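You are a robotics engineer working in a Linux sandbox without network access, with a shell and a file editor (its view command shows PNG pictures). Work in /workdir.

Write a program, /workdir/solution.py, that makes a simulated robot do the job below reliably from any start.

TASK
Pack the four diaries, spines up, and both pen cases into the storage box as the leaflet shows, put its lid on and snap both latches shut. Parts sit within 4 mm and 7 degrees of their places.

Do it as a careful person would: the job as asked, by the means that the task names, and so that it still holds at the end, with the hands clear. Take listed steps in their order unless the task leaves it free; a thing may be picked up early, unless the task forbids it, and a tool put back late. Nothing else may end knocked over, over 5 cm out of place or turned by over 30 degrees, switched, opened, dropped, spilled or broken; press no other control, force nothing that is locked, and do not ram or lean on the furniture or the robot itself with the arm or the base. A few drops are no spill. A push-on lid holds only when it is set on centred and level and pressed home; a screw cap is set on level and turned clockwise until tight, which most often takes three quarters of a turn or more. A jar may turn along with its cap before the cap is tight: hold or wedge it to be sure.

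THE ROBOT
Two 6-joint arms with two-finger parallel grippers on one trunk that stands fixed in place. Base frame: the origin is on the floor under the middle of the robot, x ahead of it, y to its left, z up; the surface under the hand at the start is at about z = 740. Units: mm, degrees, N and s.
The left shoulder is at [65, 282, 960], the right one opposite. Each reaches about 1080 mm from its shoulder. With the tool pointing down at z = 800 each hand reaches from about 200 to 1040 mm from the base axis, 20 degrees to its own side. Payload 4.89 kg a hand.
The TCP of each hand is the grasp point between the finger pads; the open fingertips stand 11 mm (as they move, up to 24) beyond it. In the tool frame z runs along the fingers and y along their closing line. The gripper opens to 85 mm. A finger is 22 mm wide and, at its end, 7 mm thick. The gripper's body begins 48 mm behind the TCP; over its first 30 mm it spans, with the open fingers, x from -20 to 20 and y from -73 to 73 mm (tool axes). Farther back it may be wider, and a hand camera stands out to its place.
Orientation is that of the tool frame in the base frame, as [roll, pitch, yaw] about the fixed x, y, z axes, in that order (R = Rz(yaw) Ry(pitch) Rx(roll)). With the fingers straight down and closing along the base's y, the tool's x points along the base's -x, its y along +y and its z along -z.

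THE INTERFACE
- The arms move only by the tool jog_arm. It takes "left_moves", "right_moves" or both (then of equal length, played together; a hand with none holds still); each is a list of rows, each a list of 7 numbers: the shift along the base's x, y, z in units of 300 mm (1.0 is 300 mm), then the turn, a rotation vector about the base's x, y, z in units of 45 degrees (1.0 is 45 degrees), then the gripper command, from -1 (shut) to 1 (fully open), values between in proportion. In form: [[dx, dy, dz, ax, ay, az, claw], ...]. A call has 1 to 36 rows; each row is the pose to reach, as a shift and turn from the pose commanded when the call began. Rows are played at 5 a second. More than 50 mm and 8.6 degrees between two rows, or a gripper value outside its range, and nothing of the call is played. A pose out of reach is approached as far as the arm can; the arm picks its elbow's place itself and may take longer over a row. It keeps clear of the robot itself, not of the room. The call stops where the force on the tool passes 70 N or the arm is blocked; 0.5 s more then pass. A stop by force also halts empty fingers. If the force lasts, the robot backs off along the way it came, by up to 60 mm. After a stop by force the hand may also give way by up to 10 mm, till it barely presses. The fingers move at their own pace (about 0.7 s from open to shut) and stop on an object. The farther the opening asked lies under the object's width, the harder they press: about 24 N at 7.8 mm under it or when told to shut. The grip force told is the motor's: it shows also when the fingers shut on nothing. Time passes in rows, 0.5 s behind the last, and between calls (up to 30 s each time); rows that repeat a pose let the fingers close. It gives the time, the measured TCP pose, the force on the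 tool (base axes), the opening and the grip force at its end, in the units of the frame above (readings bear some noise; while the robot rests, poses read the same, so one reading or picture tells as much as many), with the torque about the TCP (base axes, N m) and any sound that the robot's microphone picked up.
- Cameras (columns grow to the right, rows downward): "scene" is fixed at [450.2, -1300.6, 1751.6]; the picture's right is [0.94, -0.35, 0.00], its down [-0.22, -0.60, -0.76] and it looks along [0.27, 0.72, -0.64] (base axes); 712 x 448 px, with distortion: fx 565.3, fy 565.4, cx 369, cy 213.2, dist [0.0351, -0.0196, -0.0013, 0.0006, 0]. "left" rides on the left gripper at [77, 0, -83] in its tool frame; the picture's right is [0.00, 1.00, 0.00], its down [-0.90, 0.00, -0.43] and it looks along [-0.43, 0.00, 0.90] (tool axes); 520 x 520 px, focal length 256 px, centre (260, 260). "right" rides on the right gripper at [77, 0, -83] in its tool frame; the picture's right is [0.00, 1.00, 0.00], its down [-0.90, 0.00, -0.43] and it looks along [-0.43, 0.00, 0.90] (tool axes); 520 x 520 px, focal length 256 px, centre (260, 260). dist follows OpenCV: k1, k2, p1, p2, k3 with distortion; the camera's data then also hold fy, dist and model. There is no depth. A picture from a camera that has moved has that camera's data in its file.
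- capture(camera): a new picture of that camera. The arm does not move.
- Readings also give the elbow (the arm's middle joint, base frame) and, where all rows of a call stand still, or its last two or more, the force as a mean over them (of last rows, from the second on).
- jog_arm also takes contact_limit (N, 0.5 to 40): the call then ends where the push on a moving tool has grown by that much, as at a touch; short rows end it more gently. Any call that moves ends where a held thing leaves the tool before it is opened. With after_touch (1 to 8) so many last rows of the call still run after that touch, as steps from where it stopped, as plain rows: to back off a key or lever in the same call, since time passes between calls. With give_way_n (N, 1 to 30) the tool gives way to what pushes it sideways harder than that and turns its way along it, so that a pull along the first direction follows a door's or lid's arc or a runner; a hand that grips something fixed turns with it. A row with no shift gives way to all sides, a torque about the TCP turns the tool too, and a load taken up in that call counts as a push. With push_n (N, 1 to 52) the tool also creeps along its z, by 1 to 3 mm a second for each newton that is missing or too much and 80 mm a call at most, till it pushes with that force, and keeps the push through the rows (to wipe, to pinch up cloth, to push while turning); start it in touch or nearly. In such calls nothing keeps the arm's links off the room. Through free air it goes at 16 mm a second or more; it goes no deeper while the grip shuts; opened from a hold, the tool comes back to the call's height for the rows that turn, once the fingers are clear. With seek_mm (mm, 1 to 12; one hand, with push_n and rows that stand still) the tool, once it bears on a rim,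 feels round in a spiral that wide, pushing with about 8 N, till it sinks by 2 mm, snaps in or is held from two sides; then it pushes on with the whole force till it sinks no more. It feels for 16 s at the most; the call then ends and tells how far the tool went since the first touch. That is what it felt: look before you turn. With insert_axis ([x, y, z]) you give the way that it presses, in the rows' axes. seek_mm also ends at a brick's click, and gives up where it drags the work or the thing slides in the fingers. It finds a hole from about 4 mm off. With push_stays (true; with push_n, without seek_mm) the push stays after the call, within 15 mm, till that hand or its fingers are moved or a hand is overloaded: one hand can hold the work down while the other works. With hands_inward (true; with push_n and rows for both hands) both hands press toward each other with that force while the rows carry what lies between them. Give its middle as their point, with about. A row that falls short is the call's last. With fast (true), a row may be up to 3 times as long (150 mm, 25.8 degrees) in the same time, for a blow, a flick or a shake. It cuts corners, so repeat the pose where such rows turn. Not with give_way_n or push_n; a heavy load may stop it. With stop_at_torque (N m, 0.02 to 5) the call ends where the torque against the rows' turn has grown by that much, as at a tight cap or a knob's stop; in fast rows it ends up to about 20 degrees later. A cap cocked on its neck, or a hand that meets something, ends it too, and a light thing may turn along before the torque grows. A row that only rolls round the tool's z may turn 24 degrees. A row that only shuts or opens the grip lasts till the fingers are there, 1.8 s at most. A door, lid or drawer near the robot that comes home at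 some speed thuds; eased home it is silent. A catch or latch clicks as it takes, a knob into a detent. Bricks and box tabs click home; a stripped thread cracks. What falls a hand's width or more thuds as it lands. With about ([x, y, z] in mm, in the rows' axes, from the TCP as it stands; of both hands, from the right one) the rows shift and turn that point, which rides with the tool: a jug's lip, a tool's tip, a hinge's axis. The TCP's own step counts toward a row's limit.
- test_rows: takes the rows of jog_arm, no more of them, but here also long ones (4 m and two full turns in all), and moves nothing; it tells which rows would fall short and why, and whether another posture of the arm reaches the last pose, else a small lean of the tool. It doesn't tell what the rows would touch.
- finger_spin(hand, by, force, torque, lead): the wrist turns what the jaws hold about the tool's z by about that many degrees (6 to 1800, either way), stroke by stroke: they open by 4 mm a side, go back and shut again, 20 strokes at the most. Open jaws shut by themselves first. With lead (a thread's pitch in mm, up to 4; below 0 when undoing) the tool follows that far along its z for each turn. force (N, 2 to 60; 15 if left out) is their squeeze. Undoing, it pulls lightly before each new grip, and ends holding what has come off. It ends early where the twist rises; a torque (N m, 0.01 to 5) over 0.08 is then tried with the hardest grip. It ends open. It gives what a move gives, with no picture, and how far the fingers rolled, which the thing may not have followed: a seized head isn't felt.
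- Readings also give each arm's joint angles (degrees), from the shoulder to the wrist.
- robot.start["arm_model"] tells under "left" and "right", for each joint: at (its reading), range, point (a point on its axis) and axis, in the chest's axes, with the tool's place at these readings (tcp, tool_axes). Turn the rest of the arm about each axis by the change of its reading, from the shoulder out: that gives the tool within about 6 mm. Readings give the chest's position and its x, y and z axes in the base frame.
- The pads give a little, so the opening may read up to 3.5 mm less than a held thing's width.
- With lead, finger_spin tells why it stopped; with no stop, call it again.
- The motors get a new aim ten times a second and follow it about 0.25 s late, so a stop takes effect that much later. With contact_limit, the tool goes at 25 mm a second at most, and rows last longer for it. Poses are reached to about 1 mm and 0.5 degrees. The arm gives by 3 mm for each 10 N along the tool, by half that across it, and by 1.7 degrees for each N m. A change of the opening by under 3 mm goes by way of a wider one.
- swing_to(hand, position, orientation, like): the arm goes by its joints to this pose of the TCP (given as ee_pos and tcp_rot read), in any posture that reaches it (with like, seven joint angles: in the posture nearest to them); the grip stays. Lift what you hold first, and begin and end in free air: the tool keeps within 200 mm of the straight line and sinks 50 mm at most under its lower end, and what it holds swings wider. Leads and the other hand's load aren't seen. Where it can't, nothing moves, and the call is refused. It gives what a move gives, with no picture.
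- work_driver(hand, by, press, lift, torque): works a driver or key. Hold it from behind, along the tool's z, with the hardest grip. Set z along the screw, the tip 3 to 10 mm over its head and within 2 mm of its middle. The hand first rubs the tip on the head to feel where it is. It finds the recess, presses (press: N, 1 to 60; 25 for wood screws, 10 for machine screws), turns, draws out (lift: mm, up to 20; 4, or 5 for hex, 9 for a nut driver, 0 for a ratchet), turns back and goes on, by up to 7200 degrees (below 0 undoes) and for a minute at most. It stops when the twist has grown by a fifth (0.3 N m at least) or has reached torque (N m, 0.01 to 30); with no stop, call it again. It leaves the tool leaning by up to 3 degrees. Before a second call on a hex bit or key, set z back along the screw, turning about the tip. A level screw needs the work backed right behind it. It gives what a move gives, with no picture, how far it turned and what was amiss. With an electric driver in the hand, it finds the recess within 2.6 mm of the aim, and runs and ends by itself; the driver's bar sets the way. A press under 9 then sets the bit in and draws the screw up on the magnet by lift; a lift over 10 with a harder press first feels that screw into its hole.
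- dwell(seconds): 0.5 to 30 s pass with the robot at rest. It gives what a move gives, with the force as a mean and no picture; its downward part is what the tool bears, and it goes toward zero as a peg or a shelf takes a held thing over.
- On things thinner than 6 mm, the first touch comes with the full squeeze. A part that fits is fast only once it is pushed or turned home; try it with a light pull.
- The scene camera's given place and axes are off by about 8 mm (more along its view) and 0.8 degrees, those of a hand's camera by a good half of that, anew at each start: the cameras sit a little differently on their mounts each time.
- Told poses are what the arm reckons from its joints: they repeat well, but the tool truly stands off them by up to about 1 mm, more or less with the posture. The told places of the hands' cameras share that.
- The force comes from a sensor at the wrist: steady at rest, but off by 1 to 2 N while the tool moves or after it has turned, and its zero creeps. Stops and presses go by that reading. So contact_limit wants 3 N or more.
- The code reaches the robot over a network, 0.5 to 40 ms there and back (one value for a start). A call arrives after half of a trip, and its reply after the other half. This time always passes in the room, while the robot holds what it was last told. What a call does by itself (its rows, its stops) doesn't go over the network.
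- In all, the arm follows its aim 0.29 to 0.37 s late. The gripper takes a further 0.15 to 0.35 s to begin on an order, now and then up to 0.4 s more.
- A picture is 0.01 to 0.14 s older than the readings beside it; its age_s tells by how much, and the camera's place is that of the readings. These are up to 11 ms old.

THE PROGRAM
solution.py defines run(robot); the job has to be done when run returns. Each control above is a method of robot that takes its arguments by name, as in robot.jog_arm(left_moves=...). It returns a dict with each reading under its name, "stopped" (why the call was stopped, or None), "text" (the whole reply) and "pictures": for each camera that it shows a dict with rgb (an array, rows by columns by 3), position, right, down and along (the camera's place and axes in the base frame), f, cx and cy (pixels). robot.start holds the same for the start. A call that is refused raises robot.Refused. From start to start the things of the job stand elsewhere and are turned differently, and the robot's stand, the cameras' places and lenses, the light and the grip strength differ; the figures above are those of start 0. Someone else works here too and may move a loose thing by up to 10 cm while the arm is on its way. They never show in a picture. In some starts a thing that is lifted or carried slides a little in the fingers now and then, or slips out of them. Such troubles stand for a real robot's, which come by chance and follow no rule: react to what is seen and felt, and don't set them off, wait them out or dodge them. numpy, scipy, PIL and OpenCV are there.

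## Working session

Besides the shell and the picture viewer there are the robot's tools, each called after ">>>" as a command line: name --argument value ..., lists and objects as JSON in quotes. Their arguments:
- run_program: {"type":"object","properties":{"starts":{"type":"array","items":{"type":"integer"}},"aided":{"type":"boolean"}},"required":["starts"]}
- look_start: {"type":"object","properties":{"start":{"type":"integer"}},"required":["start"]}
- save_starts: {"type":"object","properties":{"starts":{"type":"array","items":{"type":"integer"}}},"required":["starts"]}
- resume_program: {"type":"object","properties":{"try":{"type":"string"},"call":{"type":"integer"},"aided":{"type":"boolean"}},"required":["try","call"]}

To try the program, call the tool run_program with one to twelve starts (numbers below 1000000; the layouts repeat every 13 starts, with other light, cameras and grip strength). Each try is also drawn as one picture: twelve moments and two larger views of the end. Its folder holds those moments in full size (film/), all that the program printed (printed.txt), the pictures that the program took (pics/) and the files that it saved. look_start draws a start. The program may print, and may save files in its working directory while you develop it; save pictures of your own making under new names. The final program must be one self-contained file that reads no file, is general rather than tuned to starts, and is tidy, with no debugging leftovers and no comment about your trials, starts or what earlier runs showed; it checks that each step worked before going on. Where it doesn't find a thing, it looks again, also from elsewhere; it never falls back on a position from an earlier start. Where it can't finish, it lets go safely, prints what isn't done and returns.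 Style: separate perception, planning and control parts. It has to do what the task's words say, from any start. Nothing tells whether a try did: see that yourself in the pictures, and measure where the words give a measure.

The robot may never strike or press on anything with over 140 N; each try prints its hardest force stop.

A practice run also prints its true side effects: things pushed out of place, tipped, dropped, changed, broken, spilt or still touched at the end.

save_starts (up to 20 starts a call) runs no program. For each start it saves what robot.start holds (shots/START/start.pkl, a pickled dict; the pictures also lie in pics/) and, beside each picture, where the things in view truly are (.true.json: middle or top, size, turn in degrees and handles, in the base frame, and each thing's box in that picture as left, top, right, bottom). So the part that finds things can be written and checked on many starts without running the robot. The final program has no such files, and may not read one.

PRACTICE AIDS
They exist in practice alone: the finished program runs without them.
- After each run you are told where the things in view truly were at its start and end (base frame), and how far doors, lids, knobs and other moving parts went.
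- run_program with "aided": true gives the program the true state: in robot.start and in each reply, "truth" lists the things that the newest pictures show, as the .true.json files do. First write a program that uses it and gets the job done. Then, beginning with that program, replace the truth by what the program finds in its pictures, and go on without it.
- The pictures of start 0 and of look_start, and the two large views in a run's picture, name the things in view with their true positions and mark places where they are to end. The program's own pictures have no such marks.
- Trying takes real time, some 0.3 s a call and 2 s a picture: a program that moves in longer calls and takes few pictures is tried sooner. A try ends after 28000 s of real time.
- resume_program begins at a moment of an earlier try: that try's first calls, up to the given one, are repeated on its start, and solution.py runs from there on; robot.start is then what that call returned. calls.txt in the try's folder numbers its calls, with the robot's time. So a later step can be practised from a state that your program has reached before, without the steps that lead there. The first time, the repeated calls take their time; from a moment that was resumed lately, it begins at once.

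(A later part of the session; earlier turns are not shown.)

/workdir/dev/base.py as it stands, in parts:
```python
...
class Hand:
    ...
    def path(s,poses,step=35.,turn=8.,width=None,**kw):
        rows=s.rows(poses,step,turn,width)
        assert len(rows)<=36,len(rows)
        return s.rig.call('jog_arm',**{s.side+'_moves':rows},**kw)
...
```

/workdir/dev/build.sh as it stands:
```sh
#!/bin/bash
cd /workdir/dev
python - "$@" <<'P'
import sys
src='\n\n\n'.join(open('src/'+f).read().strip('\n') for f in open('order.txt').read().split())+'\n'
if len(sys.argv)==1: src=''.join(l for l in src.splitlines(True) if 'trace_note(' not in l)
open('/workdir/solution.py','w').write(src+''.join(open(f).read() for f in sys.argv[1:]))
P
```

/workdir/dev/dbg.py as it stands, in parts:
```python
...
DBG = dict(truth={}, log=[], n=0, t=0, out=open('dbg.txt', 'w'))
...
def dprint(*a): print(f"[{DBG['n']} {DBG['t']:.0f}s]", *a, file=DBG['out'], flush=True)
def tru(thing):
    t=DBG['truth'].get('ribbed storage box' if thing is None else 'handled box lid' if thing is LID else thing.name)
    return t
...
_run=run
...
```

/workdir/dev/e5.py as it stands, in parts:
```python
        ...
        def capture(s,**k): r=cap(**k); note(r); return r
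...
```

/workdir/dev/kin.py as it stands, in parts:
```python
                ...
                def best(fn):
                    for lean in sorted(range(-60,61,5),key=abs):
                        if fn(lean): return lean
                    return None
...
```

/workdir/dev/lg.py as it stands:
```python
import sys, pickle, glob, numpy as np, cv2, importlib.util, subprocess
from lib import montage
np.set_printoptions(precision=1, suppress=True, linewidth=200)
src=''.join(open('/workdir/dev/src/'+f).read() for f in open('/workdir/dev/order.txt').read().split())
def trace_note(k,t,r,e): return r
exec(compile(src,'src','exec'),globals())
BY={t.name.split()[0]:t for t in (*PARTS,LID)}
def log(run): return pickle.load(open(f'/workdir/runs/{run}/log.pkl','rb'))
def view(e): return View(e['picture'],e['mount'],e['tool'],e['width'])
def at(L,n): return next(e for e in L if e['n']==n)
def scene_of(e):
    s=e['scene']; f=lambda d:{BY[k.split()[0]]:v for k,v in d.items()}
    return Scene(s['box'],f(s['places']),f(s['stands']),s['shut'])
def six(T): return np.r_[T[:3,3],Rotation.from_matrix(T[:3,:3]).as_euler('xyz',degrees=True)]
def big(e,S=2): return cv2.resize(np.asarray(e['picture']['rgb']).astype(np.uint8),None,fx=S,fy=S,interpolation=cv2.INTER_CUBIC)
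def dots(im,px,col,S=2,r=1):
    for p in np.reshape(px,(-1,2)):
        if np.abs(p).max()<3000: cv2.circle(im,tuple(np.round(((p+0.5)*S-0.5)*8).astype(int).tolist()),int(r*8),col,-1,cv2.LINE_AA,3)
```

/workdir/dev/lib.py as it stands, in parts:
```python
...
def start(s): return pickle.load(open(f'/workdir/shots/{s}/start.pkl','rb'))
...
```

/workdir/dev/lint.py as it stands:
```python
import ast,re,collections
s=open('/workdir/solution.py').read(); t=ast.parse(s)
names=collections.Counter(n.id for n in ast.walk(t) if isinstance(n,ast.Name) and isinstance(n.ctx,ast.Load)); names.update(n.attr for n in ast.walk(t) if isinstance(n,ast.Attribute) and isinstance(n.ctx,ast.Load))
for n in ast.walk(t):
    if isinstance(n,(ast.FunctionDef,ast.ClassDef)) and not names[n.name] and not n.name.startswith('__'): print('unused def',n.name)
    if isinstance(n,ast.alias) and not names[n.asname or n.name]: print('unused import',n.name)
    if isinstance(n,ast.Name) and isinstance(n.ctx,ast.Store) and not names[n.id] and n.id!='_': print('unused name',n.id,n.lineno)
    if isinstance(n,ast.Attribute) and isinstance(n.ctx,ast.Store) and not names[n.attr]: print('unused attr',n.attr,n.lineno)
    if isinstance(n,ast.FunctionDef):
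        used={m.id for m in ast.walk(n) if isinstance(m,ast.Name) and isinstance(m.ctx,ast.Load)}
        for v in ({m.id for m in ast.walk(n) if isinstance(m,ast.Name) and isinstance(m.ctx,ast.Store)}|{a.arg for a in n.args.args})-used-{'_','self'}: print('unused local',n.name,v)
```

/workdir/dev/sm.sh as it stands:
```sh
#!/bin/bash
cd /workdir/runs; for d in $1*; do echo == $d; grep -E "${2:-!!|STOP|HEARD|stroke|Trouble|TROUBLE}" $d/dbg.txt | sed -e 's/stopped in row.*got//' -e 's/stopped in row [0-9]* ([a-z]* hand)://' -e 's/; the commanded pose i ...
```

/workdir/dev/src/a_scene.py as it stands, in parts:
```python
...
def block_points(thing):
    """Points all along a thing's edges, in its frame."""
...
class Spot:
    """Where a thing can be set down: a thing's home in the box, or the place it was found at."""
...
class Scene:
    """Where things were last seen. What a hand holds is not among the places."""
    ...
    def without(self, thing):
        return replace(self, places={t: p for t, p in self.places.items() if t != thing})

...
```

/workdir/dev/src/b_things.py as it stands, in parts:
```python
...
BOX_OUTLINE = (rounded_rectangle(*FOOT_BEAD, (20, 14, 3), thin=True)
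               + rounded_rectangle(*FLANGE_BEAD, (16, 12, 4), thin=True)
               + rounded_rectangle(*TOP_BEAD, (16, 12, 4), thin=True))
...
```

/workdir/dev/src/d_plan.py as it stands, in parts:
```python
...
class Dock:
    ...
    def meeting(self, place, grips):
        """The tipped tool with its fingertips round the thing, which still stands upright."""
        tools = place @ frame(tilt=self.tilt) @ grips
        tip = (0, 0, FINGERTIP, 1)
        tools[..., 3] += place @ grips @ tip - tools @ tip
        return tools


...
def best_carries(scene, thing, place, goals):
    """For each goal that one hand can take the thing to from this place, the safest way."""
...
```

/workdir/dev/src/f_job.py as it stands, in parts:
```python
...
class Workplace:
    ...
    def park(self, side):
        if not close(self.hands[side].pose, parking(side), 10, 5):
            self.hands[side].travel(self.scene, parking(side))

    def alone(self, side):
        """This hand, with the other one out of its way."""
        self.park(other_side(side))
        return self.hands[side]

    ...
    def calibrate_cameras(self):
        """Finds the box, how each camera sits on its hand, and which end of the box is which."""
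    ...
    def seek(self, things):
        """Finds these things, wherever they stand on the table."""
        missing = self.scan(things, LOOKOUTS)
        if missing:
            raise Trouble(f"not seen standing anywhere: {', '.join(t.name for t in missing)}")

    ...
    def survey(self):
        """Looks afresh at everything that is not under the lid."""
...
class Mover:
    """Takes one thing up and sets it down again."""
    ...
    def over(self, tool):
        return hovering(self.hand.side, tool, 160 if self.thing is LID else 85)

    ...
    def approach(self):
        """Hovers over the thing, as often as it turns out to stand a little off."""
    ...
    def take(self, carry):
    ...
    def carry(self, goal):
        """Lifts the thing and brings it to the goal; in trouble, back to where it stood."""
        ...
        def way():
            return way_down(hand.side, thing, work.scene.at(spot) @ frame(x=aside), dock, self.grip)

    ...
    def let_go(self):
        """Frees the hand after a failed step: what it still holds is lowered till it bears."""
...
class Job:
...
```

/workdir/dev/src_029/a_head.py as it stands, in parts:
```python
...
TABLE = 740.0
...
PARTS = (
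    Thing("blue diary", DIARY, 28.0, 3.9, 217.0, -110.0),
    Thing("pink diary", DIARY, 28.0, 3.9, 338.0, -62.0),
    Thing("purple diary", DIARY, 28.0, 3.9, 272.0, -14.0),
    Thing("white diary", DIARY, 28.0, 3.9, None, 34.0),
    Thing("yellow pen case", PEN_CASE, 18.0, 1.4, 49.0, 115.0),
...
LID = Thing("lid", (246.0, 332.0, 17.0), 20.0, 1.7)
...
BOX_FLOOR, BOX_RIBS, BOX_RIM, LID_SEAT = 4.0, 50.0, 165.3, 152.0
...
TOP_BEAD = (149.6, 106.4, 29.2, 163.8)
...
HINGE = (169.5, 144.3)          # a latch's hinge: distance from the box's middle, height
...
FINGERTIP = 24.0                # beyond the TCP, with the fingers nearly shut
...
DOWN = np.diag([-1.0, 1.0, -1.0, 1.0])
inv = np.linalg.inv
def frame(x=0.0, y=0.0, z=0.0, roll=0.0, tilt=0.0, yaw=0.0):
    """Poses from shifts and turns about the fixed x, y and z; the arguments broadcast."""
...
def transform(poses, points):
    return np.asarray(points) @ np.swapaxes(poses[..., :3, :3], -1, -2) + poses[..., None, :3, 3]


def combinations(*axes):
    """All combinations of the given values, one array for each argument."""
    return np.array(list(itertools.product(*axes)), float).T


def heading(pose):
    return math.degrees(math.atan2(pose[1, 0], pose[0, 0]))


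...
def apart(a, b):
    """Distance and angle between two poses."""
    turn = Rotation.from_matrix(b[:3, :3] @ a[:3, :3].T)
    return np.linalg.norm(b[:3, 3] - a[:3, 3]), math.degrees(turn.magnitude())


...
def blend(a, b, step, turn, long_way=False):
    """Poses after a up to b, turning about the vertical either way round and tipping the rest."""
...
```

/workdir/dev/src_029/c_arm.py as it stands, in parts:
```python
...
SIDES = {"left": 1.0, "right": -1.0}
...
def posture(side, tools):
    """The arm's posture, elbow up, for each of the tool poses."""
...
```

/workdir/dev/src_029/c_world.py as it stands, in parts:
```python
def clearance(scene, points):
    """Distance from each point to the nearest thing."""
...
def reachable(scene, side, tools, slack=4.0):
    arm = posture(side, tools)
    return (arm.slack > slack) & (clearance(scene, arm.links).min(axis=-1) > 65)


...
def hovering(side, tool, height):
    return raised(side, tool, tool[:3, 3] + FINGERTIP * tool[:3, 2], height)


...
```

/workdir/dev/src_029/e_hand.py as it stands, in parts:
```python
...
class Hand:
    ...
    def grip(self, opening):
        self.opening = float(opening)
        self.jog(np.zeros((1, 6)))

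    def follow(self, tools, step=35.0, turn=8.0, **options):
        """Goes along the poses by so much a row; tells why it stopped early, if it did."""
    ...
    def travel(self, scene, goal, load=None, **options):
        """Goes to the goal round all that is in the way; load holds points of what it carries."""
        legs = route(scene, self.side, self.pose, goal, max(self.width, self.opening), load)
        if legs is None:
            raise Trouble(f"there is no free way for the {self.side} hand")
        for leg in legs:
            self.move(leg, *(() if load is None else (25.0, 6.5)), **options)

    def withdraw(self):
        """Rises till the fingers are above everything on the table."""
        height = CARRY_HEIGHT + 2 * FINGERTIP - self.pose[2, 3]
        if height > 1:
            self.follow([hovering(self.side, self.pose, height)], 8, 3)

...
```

>>> run_program --starts '[402,403,411,415]' --aided true

```text
start 402: the program ran to its end; ended at 736 s after 298 calls; force stops 0; side effects: none; picture: runs/031_start402/film.png
truly, at the start (base frame, mm): ribbed storage box middle [852.0, -243.0, 822.0], turned -168.0 degrees; blue diary middle [757.0, 112.0, 812.0], turned -176.0 degrees; pink diary middle [906.0, 123.0, 812.0], turned -176.0 degrees; purple diary middle [704.0, 108.0, 812.0], turned -176.0 degrees; white diary middle [853.0, 119.0, 812.0], turned -176.0 degrees; green pen case middle [805.0, 115.0, 810.0], turned -176.0 degrees; yellow pen case middle [656.0, 104.0, 810.0], turned -176.0 degrees; handled box lid middle [802.0, -606.0, 760.0], turned 177.0 degrees; right ribbed box latch middle [671.0, -280.0, 876.0], turned to 120.0 degrees (shut 0.0, open 120.0); book rack middle [783.0, 114.0, 762.0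], turned 4.0 degrees
truly, at the end (base frame, mm): ribbed storage box middle [815.0, -239.0, 822.0], turned -142.0 degrees; blue diary middle [902.0, -170.0, 806.0], turned 38.0 degrees; pink diary middle [863.0, -201.0, 806.0], turned 38.0 degrees; purple diary middle [826.0, -229.0, 806.0], turned 38.0 degrees; white diary middle [790.0, -260.0, 806.0], turned 38.0 degrees; green pen case middle [754.0, -287.0, 804.0], turned 38.0 degrees; yellow pen case middle [725.0, -311.0, 804.0], turned 38.0 degrees; handled box lid middle [816.0, -239.0, 912.0], turned 38.0 degrees; right ribbed box latch middle [683.0, -343.0, 902.0], turned to -0.0 degrees (shut 0.0, open 120.0)
truly, parts that move: right ribbed box latch turns from 0 (shut) to 120 (open) degrees: 120 at the start, -0 to 120 on the way, -0 at the end; left ribbed box latch turns from 0 (shut) to 120 (open) degrees: 120 at the start, -0 to 120 on the way, -0 at the end
The box is packed and latched.

start 403: the program ran to its end; ended at 741 s after 304 calls; force stops 0; side effects: none; picture: runs/031_start403/film.png
truly, at the start (base frame, mm): ribbed storage box middle [856.0, -67.0, 822.0], turned -8.0 degrees; blue diary middle [781.0, 215.0, 812.0], turned -168.0 degrees; pink diary middle [927.0, 245.0, 812.0], turned -168.0 degrees; purple diary middle [729.0, 205.0, 812.0], turned -168.0 degrees; white diary middle [875.0, 235.0, 812.0], turned -168.0 degrees; green pen case middle [828.0, 225.0, 810.0], turned -168.0 degrees; yellow pen case middle [682.0, 195.0, 810.0], turned -168.0 degrees; handled box lid middle [903.0, -564.0, 760.0], turned -108.0 degrees; left ribbed box latch middle [672.0, -41.0, 876.0], turned to 120.0 degrees (shut 0.0, open 120.0)
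truly, at the end (base frame, mm): ribbed storage box middle [862.0, -71.0, 822.0], turned -29.0 degrees; blue diary middle [765.0, -18.0, 806.0], turned 151.0 degrees; pink diary middle [808.0, -42.0, 806.0], turned 151.0 degrees; purple diary middle [850.0, -64.0, 806.0], turned 152.0 degrees; white diary middle [892.0, -87.0, 806.0], turned 152.0 degrees; green pen case middle [929.0, -108.0, 804.0], turned 152.0 degrees; yellow pen case middle [964.0, -127.0, 804.0], turned 151.0 degrees; handled box lid middle [862.0, -71.0, 912.0], turned -29.0 degrees
truly, parts that move: left ribbed box latch turns from 0 (shut) to 120 (open) degrees: 120 at the start, -0 to 120 on the way, -0 at the end; right ribbed box latch turns from 0 (shut) to 120 (open) degrees: 120 at the start, -0 to 120 on the way, -0 at the end
The box is packed and latched.

start 411: the program ran to its end; ended at 769 s after 306 calls; force stops 0; side effects: none; picture: runs/031_start411/film.png
truly, at the start (base frame, mm): ribbed storage box middle [834.0, -187.0, 822.0], turned 168.0 degrees; blue diary middle [782.0, 246.0, 812.0], turned 157.0 degrees; pink diary middle [920.0, 189.0, 812.0], turned 157.0 degrees; purple diary middle [733.0, 267.0, 812.0], turned 157.0 degrees; white diary middle [871.0, 209.0, 812.0], turned 157.0 degrees; green pen case middle [827.0, 228.0, 810.0], turned 157.0 degrees; yellow pen case middle [689.0, 285.0, 810.0], turned 157.0 degrees; handled box lid middle [936.0, -560.0, 760.0], turned -3.0 degrees; right ribbed box latch middle [653.0, -148.0, 876.0], turned to 120.0 degrees (shut 0.0, open 120.0); book rack middle [807.0, 236.0, 762.0], turned -23.0 degrees
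truly, at the end (base frame, mm): ribbed storage box middle [841.0, -191.0, 822.0], turned 154.0 degrees; blue diary middle [941.0, -241.0, 806.0], turned -26.0 degrees; pink diary middle [898.0, -217.0, 806.0], turned -26.0 degrees; purple diary middle [854.0, -197.0, 806.0], turned -26.0 degrees; white diary middle [813.0, -175.0, 806.0], turned -26.0 degrees; green pen case middle [771.0, -157.0, 804.0], turned -26.0 degrees; yellow pen case middle [738.0, -139.0, 804.0], turned -26.0 degrees; handled box lid middle [841.0, -191.0, 912.0], turned 154.0 degrees; right ribbed box latch middle [690.0, -117.0, 901.0], turned to -0.0 degrees (shut 0.0, open 120.0)
truly, parts that move: right ribbed box latch turns from 0 (shut) to 120 (open) degrees: 120 at the start, -0 to 120 on the way, -0 at the end; left ribbed box latch turns from 0 (shut) to 120 (open) degrees: 120 at the start, -0 to 120 on the way, -0 at the end
The box is packed and latched.

start 415: the program ran to its end; ended at 768 s after 296 calls; force stops 0; side effects: none; picture: runs/031_start415/film.png
truly, at the start (base frame, mm): ribbed storage box middle [852.0, -243.0, 822.0], turned -168.0 degrees; blue diary middle [757.0, 112.0, 812.0], turned -176.0 degrees; pink diary middle [906.0, 123.0, 812.0], turned -176.0 degrees; purple diary middle [704.0, 108.0, 812.0], turned -176.0 degrees; white diary middle [853.0, 119.0, 812.0], turned -176.0 degrees; green pen case middle [805.0, 115.0, 810.0], turned -176.0 degrees; yellow pen case middle [656.0, 104.0, 810.0], turned -176.0 degrees; handled box lid middle [802.0, -606.0, 760.0], turned 177.0 degrees; right ribbed box latch middle [671.0, -280.0, 876.0], turned to 120.0 degrees (shut 0.0, open 120.0); book rack middle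 [783.0, 114.0, 762.0], turned 4.0 degrees; left ribbed box latch middle [1034.0, -205.0, 876.0], turned to 120.0 degrees (shut 0.0, open 120.0)
truly, at the end (base frame, mm): ribbed storage box middle [820.0, -237.0, 822.0], turned -142.0 degrees; blue diary middle [907.0, -168.0, 806.0], turned 38.0 degrees; pink diary middle [868.0, -198.0, 806.0], turned 38.0 degrees; purple diary middle [830.0, -227.0, 806.0], turned 39.0 degrees; white diary middle [793.0, -258.0, 806.0], turned 38.0 degrees; green pen case middle [759.0, -284.0, 804.0], turned 39.0 degrees; yellow pen case middle [729.0, -309.0, 804.0], turned 38.0 degrees; handled box lid middle [820.0, -237.0, 912.0], turned 39.0 degrees; right ribbed box latch middle [688.0, -341.0, 902.0], turned to -0.0 degrees (shut 0.0, open 120.0)
truly, parts that move: right ribbed box latch turns from 0 (shut) to 120 (open) degrees: 120 at the start, -0 to 120 on the way, -0 at the end; left ribbed box latch turns from 0 (shut) to 120 (open) degrees: 120 at the start, -0 to 120 on the way, -0 at the end
The box is packed and latched.
```

```bash
cd /workdir/dev; ./sm.sh 031 '!!|TROUBLE|stroke|HEARD' 20
```

```text
== 031_start402
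[53 132s] !!MOVED ribbed storage box [856, -242, 823] -168.0 -> [814, -241, 822] -142.0 tilt 0 since 52
[263 650s] stroke (1, 'right', 0.0) False
[268 662s] HEARD right None click [659.3, -359.6, 904.7] [0.4, 0.9, -0.5] 0.0
[268 662s] stroke (1, 'right', 0.0) True
[284 700s] stroke (-1, 'left', 2.9) False
[289 713s] HEARD left None click [944.8, -93.3, 908.3] [0.4, -0.4, -0.2] 0.0
[289 713s] stroke (-1, 'left', 4.8) True
== 031_start403
[266 644s] stroke (1, 'right', 4.5) False
[275 671s] HEARD right None click [1013.8, -185.8, 913.5] [1.8, -1.6, -0.4] 0.0
[275 671s] stroke (1, 'right', 5.4) True
[291 710s] stroke (-1, 'left', 0.0) False
[296 722s] HEARD left None click [689.7, 22.5, 903.9] [-1.3, 1.6, -0.3] 0.0
[296 722s] stroke (-1, 'left', 0.0) True
== 031_start411
[269 678s] stroke (1, 'right', 0.0) False
[274 689s] HEARD right None click [664.5, -104.7, 903.9] [-4.2, 1.4, -0.1] 0.0
[274 689s] stroke (1, 'right', 0.0) True
[289 724s] stroke (-1, 'right', 4.5) False
[298 751s] HEARD right None click [999.7, -300.8, 913.6] [0.4, -0.1, 0.3] 0.0
[298 751s] stroke (-1, 'right', 5.0) True
== 031_start415
[63 164s] !!MOVED ribbed storage box [858, -241, 822] -168.0 -> [816, -240, 822] -142.0 tilt 0 since 62
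[204 544s] !!SLID green pen case [-4.1 0.9 56.8] -> [-5.3 -0.1 64.1] tilt 7 3 since 203
[227 602s] !!SLID handled box lid [-0.4 -0.1 22.2] -> [ 0.4 0.2 33.7] tilt 0 0 since 226
[228 605s] !!SLID handled box lid [ 0.4 0.2 33.7] -> [-0.1 -0.7 36.5] tilt 0 1 since 227
[260 676s] stroke (1, 'right', 0.0) False
[265 689s] HEARD right None click [666, -360.3, 904.1] [-0.2, 0.2, 0] 0.0
[265 689s] stroke (1, 'right', 0.0) True
[281 729s] stroke (-1, 'left', 3.3) False
[287 744s] HEARD left None click [949.9, -95.4, 908] [1.3, 1.3, -0.5] 0.0
[287 744s] stroke (-1, 'left', 4.9) True
```

```bash
cd /workdir/dev; cat > x8.py <<'E'
def EXPERIMENT(robot):
    """scramble the layout with the robot, then run the job afresh"""
    rng=np.random.default_rng(int(np.asarray(robot.start['pictures']['left']['rgb']).sum()))
    job=Job(robot); w=job.work; w.calibrate_cameras(); w.seek((*PARTS,LID)); sc=w.scene
    latches = combinations((-HINGE[0] - 31, HINGE[0] + 31), range(-42, 43, 14), (128, 144)).T
    hull = np.vstack([BOX_OUTLINE.points + (0, 0, 12), latches])
    # lid
    for _ in range(200):
        goal=frame(rng.uniform(790,960),rng.uniform(-720,-560),TABLE,yaw=rng.uniform(0,360))
        s2=replace(sc.without(LID),stands={**sc.stands,LID:goal})
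        if clearance(sc.without(LID),transform(goal,block_points(LID))+(0,0,40)).min()<35: continue
        c=next(best_carries(s2,LID,sc.places[LID],[Spot(LID,False)]),None)
        if c: break
    m=Mover(w,LID); m.hand,m.grip=w.alone(c.side),c.grip; m.hand.travel(sc,m.over(c.dock.meeting(sc.places[LID],c.grip))); m.take(c); w.scene.stands[LID]=goal
    try: m.carry(c.goal)
    except Trouble: m.let_go()
    w.survey()
    # rack
    m=Mover(w,PARTS[0]); m.take(m.approach()); p=m.pose; p=frame(*p[:3,3],yaw=heading(p)); sc=w.scene
    for _ in range(500):
        g=frame(rng.uniform(770,845),p[1,3]+rng.uniform(-30,60),p[2,3],yaw=rng.uniform(-25,25)); way=blend(p,g,5,2)@inv(p)
        if not reachable(sc,m.hand.side,way@m.hand.pose,5).all(): continue
        if all(clearance(Scene(None,{t:d@q for t,q in sc.stands.items() if t is not LID},{}),transform(sc.box,hull)).min()>5 for d in way[2:]):
            m.hand.follow(way@m.hand.pose,3,1,contact_limit=25); break
    m.let_go(); w.survey(); sc=w.scene
    # box
    others=Scene(None,sc.places,{t:q for t,q in sc.places.items()})
    walls = [frame(yaw=way) @ frame(TOP_BEAD[way % 180 // 90], 0, BOX_RIM - 9, yaw=flip) @ DOWN @ frame(z=-FINGERTIP) for way in range(0, 360, 90) for flip in (-90, 90)]
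    for k in range(3000):
        goal=frame(rng.uniform(775,890),sc.box[1,3]+rng.uniform(-70,70),TABLE,yaw=rng.choice([0,180] if k<2000 else [90,270])+rng.uniform(-25,25))
        if apart(goal,sc.box)[1]>125: continue
        boxes=np.array([sc.box,*blend(sc.box,goal,5,2)])
        if clearance(others,transform(boxes[1:],hull)).min()<4: continue
        o=[(s,boxes@wl) for wl in walls for s in SIDES if reachable(sc,s,boxes@wl,15).all() and np.ptp(posture(s,boxes@wl).spin)<150]
        if o:
            side,tools=o[0]; hand=w.alone(side); hand.travel(sc,hovering(side,tools[0],120)); hand.grip(22); hand.follow([hovering(side, tools[0], 30), tools[0]], 5, 2, contact_limit=6)
            hand.grip(0); hand.follow(tools[1:],4,2,contact_limit=25); hand.grip(22); hand.withdraw(); break
    for s in SIDES: w.park(s)
    robot.start=dict(robot.dwell(seconds=0.5),pictures={k:robot.capture(camera=k)['pictures'][k] for k in (*SIDES,'scene')})
    dprint('SCRAMBLED',[(t['centre'][:2],t['yaw']) for t in (tru(None),tru(PARTS[1]),tru(LID))]); DBG['log'].clear()
    _run(robot)
E
cat > chk.py <<'E'
import sys,glob,os
from lg import *
for d in sorted(sum((glob.glob(f'/workdir/runs/{a}*') for a in sys.argv[1:]),[])):
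    T=log(os.path.basename(d))[-1]['truth']; b=T['ribbed storage box']
    P=np.array([T[p.name]['centre'] for p in PARTS],float); best=None
    for dy in np.linspace(-.5,.5,11):
        B=frame(*b['centre'][:2],TABLE,yaw=b['yaw']+dy); e=np.linalg.norm(transform(inv(B),P)-[(p.slot,0,4+p.size[2]/2) for p in PARTS],axis=1)
        if best is None or e@e<best@best: best=e
    print(os.path.basename(d),best,[round((T[p.name]['yaw']-b['yaw'])%360-180) for p in PARTS])
E
python chk.py 029 030 031; ./build.sh dbg.py x8.py
```

```text
029_start390 [1.  0.2 0.8 0.9 1.4 0.5] [0, 0, 0, 0, 0, 0]
029_start391 [0.5 0.9 0.4 1.8 1.7 0.8] [0, 0, 0, 0, 0, 0]
029_start392 [1.  0.5 1.5 0.3 1.  0.7] [0, 0, 0, 0, 0, 0]
029_start393 [1.  0.3 0.4 1.4 1.1 1. ] [0, 0, 1, 1, -180, 0]
029_start394 [1.5 0.3 0.6 1.2 0.6 0.6] [0, 0, 0, 0, 0, -179]
029_start395 [2.2 1.6 0.4 0.5 1.5 0.9] [0, 0, 1, 1, 0, -180]
029_start396 [1.7 1.  1.4 2.  0.7 1. ] [0, 0, 0, 0, 0, 0]
030_start397 [1.1 1.2 0.7 1.3 1.1 0.7] [0, 0, 0, 0, 0, 0]
030_start398 [0.8 1.  0.4 0.9 1.3 1.3] [1, 1, 0, 0, 1, 1]
030_start399 [1.4 1.  1.2 1.1 1.  0.5] [0, 0, 0, 0, 0, 1]
030_start400 [1.3 1.8 1.5 0.4 1.  0.4] [0, 0, 0, 0, 0, 0]
030_start401 [0.4 0.5 0.2 2.2 0.7 0.4] [0, 0, 0, 1, 0, 1]
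030_start402 [0.3 0.9 1.2 1.3 1.1 0.9] [0, -1, 0, 0, 0, -1]
031_start402 [1.1 0.8 1.3 1.6 0.4 0.7] [0, 0, 0, 0, 0, 0]
031_start403 [0.5 0.9 0.4 0.4 1.4 0.5] [0, 0, 1, 1, 0, 1]
031_start411 [1.8 2.1 0.5 2.6 0.9 1.1] [0, 0, 0, 0, 0, 0]
031_start415 [1.  0.8 1.6 0.4 1.  1.1] [0, 0, 1, 0, 0, 1]
```

>>> run_program --starts '[520,528,532,526,527]' --aided true

```text
start 520: the program ran to its end; ended at 1025 s after 428 calls; force stops 0; side effects: none; picture: runs/032_start520/film.png
truly, at the start (base frame, mm): ribbed storage box middle [856.0, -67.0, 822.0], turned -8.0 degrees; blue diary middle [781.0, 215.0, 812.0], turned -168.0 degrees; pink diary middle [927.0, 245.0, 812.0], turned -168.0 degrees; purple diary middle [729.0, 205.0, 812.0], turned -168.0 degrees; white diary middle [875.0, 235.0, 812.0], turned -168.0 degrees; green pen case middle [828.0, 225.0, 810.0], turned -168.0 degrees; yellow pen case middle [682.0, 195.0, 810.0], turned -168.0 degrees; handled box lid middle [903.0, -564.0, 760.0], turned -108.0 degrees; left ribbed box latch middle [672.0, -41.0, 876.0], turned to 120.0 degrees (shut 0.0, open 120.0); book rack middle [807.0, 221.0, 762.0], turned 12.0 degrees
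truly, at the end (base frame, mm): ribbed storage box middle [843.0, -117.0, 822.0], turned 37.0 degrees; blue diary middle [753.0, -182.0, 806.0], turned -143.0 degrees; pink diary middle [792.0, -154.0, 806.0], turned -143.0 degrees; purple diary middle [832.0, -127.0, 806.0], turned -144.0 degrees; white diary middle [870.0, -97.0, 806.0], turned -143.0 degrees; green pen case middle [904.0, -71.0, 804.0], turned -143.0 degrees; yellow pen case middle [936.0, -48.0, 804.0], turned -143.0 degrees; handled box lid middle [843.0, -118.0, 912.0], turned -144.0 degrees; left ribbed box latch middle [708.0, -218.0, 902.0], turned to -0.0 degrees (shut 0.0, open 120.0)
truly, parts that move: left ribbed box latch turns from 0 (shut) to 120 (open) degrees: 120 at the start, -0 to 120 on the way, -0 at the end; right ribbed box latch turns from 0 (shut) to 120 (open) degrees: 120 at the start, -0 to 120 on the way, -0 at the end
While packing the pink diary: the pink diary is not where it was seen before.
The box is packed and latched.

start 528: the program ran to its end; ended at 1266 s after 506 calls; force stops 0; side effects: none; picture: runs/032_start528/film.png
truly, at the start (base frame, mm): ribbed storage box middle [834.0, -187.0, 822.0], turned 168.0 degrees; blue diary middle [782.0, 246.0, 812.0], turned 157.0 degrees; pink diary middle [920.0, 189.0, 812.0], turned 157.0 degrees; purple diary middle [733.0, 267.0, 812.0], turned 157.0 degrees; white diary middle [871.0, 209.0, 812.0], turned 157.0 degrees; green pen case middle [827.0, 228.0, 810.0], turned 157.0 degrees; yellow pen case middle [689.0, 285.0, 810.0], turned 157.0 degrees; handled box lid middle [936.0, -560.0, 760.0], turned -3.0 degrees; right ribbed box latch middle [653.0, -148.0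, 876.0], turned to 120.0 degrees (shut 0.0, open 120.0)
truly, at the end (base frame, mm): ribbed storage box middle [815.0, -197.0, 822.0], turned -142.0 degrees; blue diary middle [902.0, -128.0, 806.0], turned 38.0 degrees; pink diary middle [863.0, -158.0, 806.0], turned 38.0 degrees; purple diary middle [825.0, -188.0, 806.0], turned 39.0 degrees; white diary middle [789.0, -216.0, 806.0], turned 38.0 degrees; green pen case middle [755.0, -245.0, 804.0], turned 39.0 degrees; yellow pen case middle [725.0, -268.0, 804.0], turned 38.0 degrees; handled box lid middle [815.0, -197.0, 912.0], turned -142.0 degrees; right ribbed box latch middle [683.0, -301.0, 902.0], turned to -0.0 degrees (shut 0.0, open 120.0)
truly, parts that move: right ribbed box latch turns from 0 (shut) to 120 (open) degrees: 120 at the start, -0 to 120 on the way, -0 at the end; left ribbed box latch turns from 0 (shut) to 120 (open) degrees: 120 at the start, -0 to 120 on the way, -0 at the end
While packing the blue diary: the blue diary is not in the fingers.
While packing the white diary: the white diary is not in the fingers.
The box is packed and latched.

start 532: the program ran to its end; ended at 996 s after 414 calls; force stops 0; side effects: none; picture: runs/032_start532/film.png
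truly, at the start (base frame, mm): ribbed storage box middle [852.0, -243.0, 822.0], turned -168.0 degrees; blue diary middle [757.0, 112.0, 812.0], turned -176.0 degrees; pink diary middle [906.0, 123.0, 812.0], turned -176.0 degrees; purple diary middle [704.0, 108.0, 812.0], turned -176.0 degrees; white diary middle [853.0, 119.0, 812.0], turned -176.0 degrees; green pen case middle [805.0, 115.0, 810.0], turned -176.0 degrees; yellow pen case middle [656.0, 104.0, 810.0], turned -176.0 degrees; handled box lid middle [802.0, -606.0, 760.0], turned 177.0 degrees; right ribbed box latch middle [671.0, -280.0, 876.0], turned to 120.0 degrees (shut 0.0, open 120.0); book rack middle [783.0, 114.0, 762.0], turned 4.0 degrees
truly, at the end (base frame, mm): ribbed storage box middle [836.0, -255.0, 822.0], turned 148.0 degrees; blue diary middle [930.0, -315.0, 806.0], turned -32.0 degrees; pink diary middle [888.0, -288.0, 806.0], turned -33.0 degrees; purple diary middle [849.0, -263.0, 806.0], turned -32.0 degrees; white diary middle [809.0, -237.0, 806.0], turned -33.0 degrees; green pen case middle [771.0, -214.0, 804.0], turned -32.0 degrees; yellow pen case middle [738.0, -193.0, 804.0], turned -32.0 degrees; handled box lid middle [836.0, -254.0, 912.0], turned -32.0 degrees; right ribbed box latch middle [694.0, -164.0, 902.0], turned to -0.0 degrees (shut 0.0, open 120.0)
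truly, parts that move: right ribbed box latch turns from 0 (shut) to 120 (open) degrees: 120 at the start, -0 to 120 on the way, -0 at the end; left ribbed box latch turns from 0 (shut) to 120 (open) degrees: 120 at the start, -0 to 120 on the way, -0 at the end
The box is packed and latched.

start 526: the program ran to its end; ended at 1140 s after 463 calls; force stops 0; side effects: none; picture: runs/032_start526/film.png
truly, at the start (base frame, mm): ribbed storage box middle [826.0, -146.0, 822.0], turned 100.0 degrees; blue diary middle [822.0, 200.0, 812.0], turned 171.0 degrees; pink diary middle [970.0, 177.0, 812.0], turned 171.0 degrees; purple diary middle [770.0, 208.0, 812.0], turned 171.0 degrees; white diary middle [917.0, 185.0, 812.0], turned 171.0 degrees; green pen case middle [870.0, 192.0, 810.0], turned 171.0 degrees; yellow pen case middle [723.0, 215.0, 810.0], turned 171.0 degrees; handled box lid middle [829.0, -572.0, 760.0], turned -176.0 degrees; right ribbed box latch middle [795.0, 37.0, 876.0], turned to 120.0 degrees (shut 0.0, open 120.0); left ribbed box latch middle [858.0, -329.0, 876.0], turned to 120.0 degrees (shut 0.0, open 120.0); book rack middle [849.0, 196.0, 762.0], turned -9.0 degrees
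truly, at the end (base frame, mm): ribbed storage box middle [828.0, -135.0, 822.0], turned 157.0 degrees; blue diary middle [930.0, -178.0, 806.0], turned -23.0 degrees; pink diary middle [885.0, -159.0, 806.0], turned -23.0 degrees; purple diary middle [841.0, -141.0, 806.0], turned -23.0 degrees; white diary middle [796.0, -121.0, 806.0], turned -23.0 degrees; green pen case middle [756.0, -106.0, 804.0], turned -23.0 degrees; yellow pen case middle [720.0, -91.0, 804.0], turned -23.0 degrees; handled box lid middle [827.0, -135.0, 912.0], turned -23.0 degrees; right ribbed box latch middle [672.0, -70.0, 902.0], turned to -0.0 degrees (shut 0.0, open 120.0)
truly, parts that move: right ribbed box latch turns from 0 (shut) to 120 (open) degrees: 120 at the start, -0 to 120 on the way, -0 at the end; left ribbed box latch turns from 0 (shut) to 120 (open) degrees: 120 at the start, -0 to 120 on the way, -0 at the end
The box is packed and latched.

start 527: the program ran to its end; ended at 1023 s after 415 calls; force stops 0; side effects: none; picture: runs/032_start527/film.png
truly, at the start (base frame, mm): ribbed storage box middle [887.0, -154.0, 822.0], turned 102.0 degrees; blue diary middle [782.0, 178.0, 812.0], turned -162.0 degrees; pink diary middle [924.0, 223.0, 812.0], turned -162.0 degrees; purple diary middle [731.0, 162.0, 812.0], turned -162.0 degrees; white diary middle [873.0, 207.0, 812.0], turned -162.0 degrees; green pen case middle [827.0, 193.0, 810.0], turned -162.0 degrees; yellow pen case middle [685.0, 147.0, 810.0], turned -162.0 degrees; handled box lid middle [917.0, -558.0, 760.0], turned 177.0 degrees; book rack middle [807.0, 186.0, 762.0], turned 18.0 degrees; right ribbed box latch middle [848.0, 27.0, 876.0], turned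 to 120.0 degrees (shut 0.0, open 120.0)
truly, at the end (base frame, mm): ribbed storage box middle [837.0, -148.0, 822.0], turned 155.0 degrees; blue diary middle [938.0, -195.0, 806.0], turned -25.0 degrees; pink diary middle [893.0, -174.0, 806.0], turned -25.0 degrees; purple diary middle [849.0, -153.0, 806.0], turned -25.0 degrees; white diary middle [807.0, -134.0, 806.0], turned -25.0 degrees; green pen case middle [768.0, -116.0, 804.0], turned -25.0 degrees; yellow pen case middle [733.0, -99.0, 804.0], turned -25.0 degrees; handled box lid middle [837.0, -148.0, 912.0], turned 155.0 degrees; right ribbed box latch middle [685.0, -76.0, 902.0], turned to -0.0 degrees (shut 0.0, open 120.0)
truly, parts that move: right ribbed box latch turns from 0 (shut) to 120 (open) degrees: 120 at the start, -0 to 120 on the way, -0 at the end; left ribbed box latch turns from 0 (shut) to 120 (open) degrees: 120 at the start, -0 to 120 on the way, -0 at the end
While putting the lid on: the right hand did not arrive: stopped in row 7 (right hand): the held thing left the tool; the commanded pose is now the measured one.
The box is packed and latched.
```

```bash
cd /workdir/runs; for d in 032*; do echo == $d; sed -n '/SCRAMBLED/,$p' $d/dbg.txt | grep -E 'SCRAM|TROUBLE|stroke|MOVED (rib|book)|FELL' | cut -c1-150 | head -14; done
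```

```text
== 032_start520
[130 311s] SCRAMBLED [([838.0, -120.0], 23.0), ([935.0, 279.0], -162.0), ([795.0, -593.0], 140.0)]
[212 507s]   TROUBLE  the pink diary is not where it was seen before None
[394 942s]   stroke  (1, 'left', 3.2) False
[400 957s]   stroke  (1, 'left', 4.4) True
[415 996s]   stroke  (-1, 'right', 0.0) False
[420 1008s]   stroke  (-1, 'right', 0.0) True
== 032_start526
[135 328s] SCRAMBLED [([840.0, -132.0], 171.0), ([938.0, 159.0], 167.0), ([792.0, -719.0], 58.0)]
[188 458s] !!MOVED ribbed storage box [845.0, -133.0, 822.0] 171.0 -> [825.0, -134.0, 822.0] 157.0 tilt 0 since 187
[426 1045s]   stroke  (1, 'left', 0.0) False
[431 1058s]   stroke  (1, 'left', 0.0) True
[446 1094s]   stroke  (-1, 'right', 4.5) False
[455 1122s]   stroke  (-1, 'right', 4.9) True
== 032_start527
[115 277s] SCRAMBLED [([850.0, -145.0], -178.0), ([931.0, 151.0], 171.0), ([919.0, -569.0], -127.0)]
[161 391s] !!MOVED ribbed storage box [854.0, -144.0, 822.0] -178.0 -> [834.0, -146.0, 822.0] 155.0 tilt 0 since 160
[329 816s] !!FELL handled box lid [918.0, -569.0, 800.0] -127.0 -> [918.0, -569.0, 760.0] -128.0 tilt 0 since 328
[330 819s]   TROUBLE  the right hand did not arrive: stopped in row 7 (right hand): the held thing left the tool; the commanded pose is now the measur
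[378 929s]   stroke  (1, 'left', 0.0) False
[383 941s]   stroke  (1, 'left', 0.0) True
[398 978s]   stroke  (-1, 'right', 4.4) False
[407 1005s]   stroke  (-1, 'right', 4.9) True
== 032_start528
[130 323s] SCRAMBLED [([812.0, -198.0], -156.0), ([935.0, 184.0], 157.0), ([868.0, -675.0], -107.0)]
[228 569s]   TROUBLE  the blue diary is not in the fingers None
[322 800s]   TROUBLE  the white diary is not in the fingers None
[471 1179s]   stroke  (1, 'right', 0.0) False
[476 1191s]   stroke  (1, 'right', 0.0) True
[492 1230s]   stroke  (-1, 'left', 2.0) False
[497 1243s]   stroke  (-1, 'left', 3.4) True
== 032_start532
[124 284s] SCRAMBLED [([850.0, -264.0], -170.0), ([922.0, 112.0], 180.0), ([799.0, -594.0], 97.0)]
[175 412s] !!MOVED ribbed storage box [854.0, -263.0, 822.0] -170.0 -> [845.0, -264.0, 822.0] 168.0 tilt 0 since 174
[176 417s] !!MOVED ribbed storage box [845.0, -264.0, 822.0] 168.0 -> [834.0, -266.0, 823.0] 145.0 tilt 0 since 175
[343 827s] !!MOVED ribbed storage box [834.0, -265.0, 822.0] 145.0 -> [836.0, -254.0, 822.0] 148.0 tilt 0 since 342
[374 896s]   stroke  (1, 'right', 0.0) False
[379 908s]   stroke  (1, 'right', 0.0) True
[394 943s]   stroke  (-1, 'right', 3.6) False
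[403 971s]   stroke  (-1, 'right', 4.2) True
```

```bash
cd /workdir/dev; ./build.sh; python lint.py; grep -c '.\{101,\}' ../solution.py; wc -l ../solution.py; ls /workdir /workdir/runs | tail -50
```

```text
0
1816 ../solution.py
021_start12
021_start3
021_start4
021_start8
021_start9
022_start260
022_start261
022_start263
022_start264
022_start265
022_start268
022_start269
022_start270
022_start271
022_start272
023_start275
023_start279
023_start282
023_start284
024_start275
024_start277
024_start280
025_start277
025_start280
026_start269
027_start274
027_start279
028_start281
029_start390
029_start391
029_start392
029_start393
029_start394
029_start395
029_start396
030_start397
030_start398
030_start399
030_start400
030_start401
030_start402
031_start402
031_start403
031_start411
031_start415
032_start520
032_start526
032_start527
032_start528
032_start532
```

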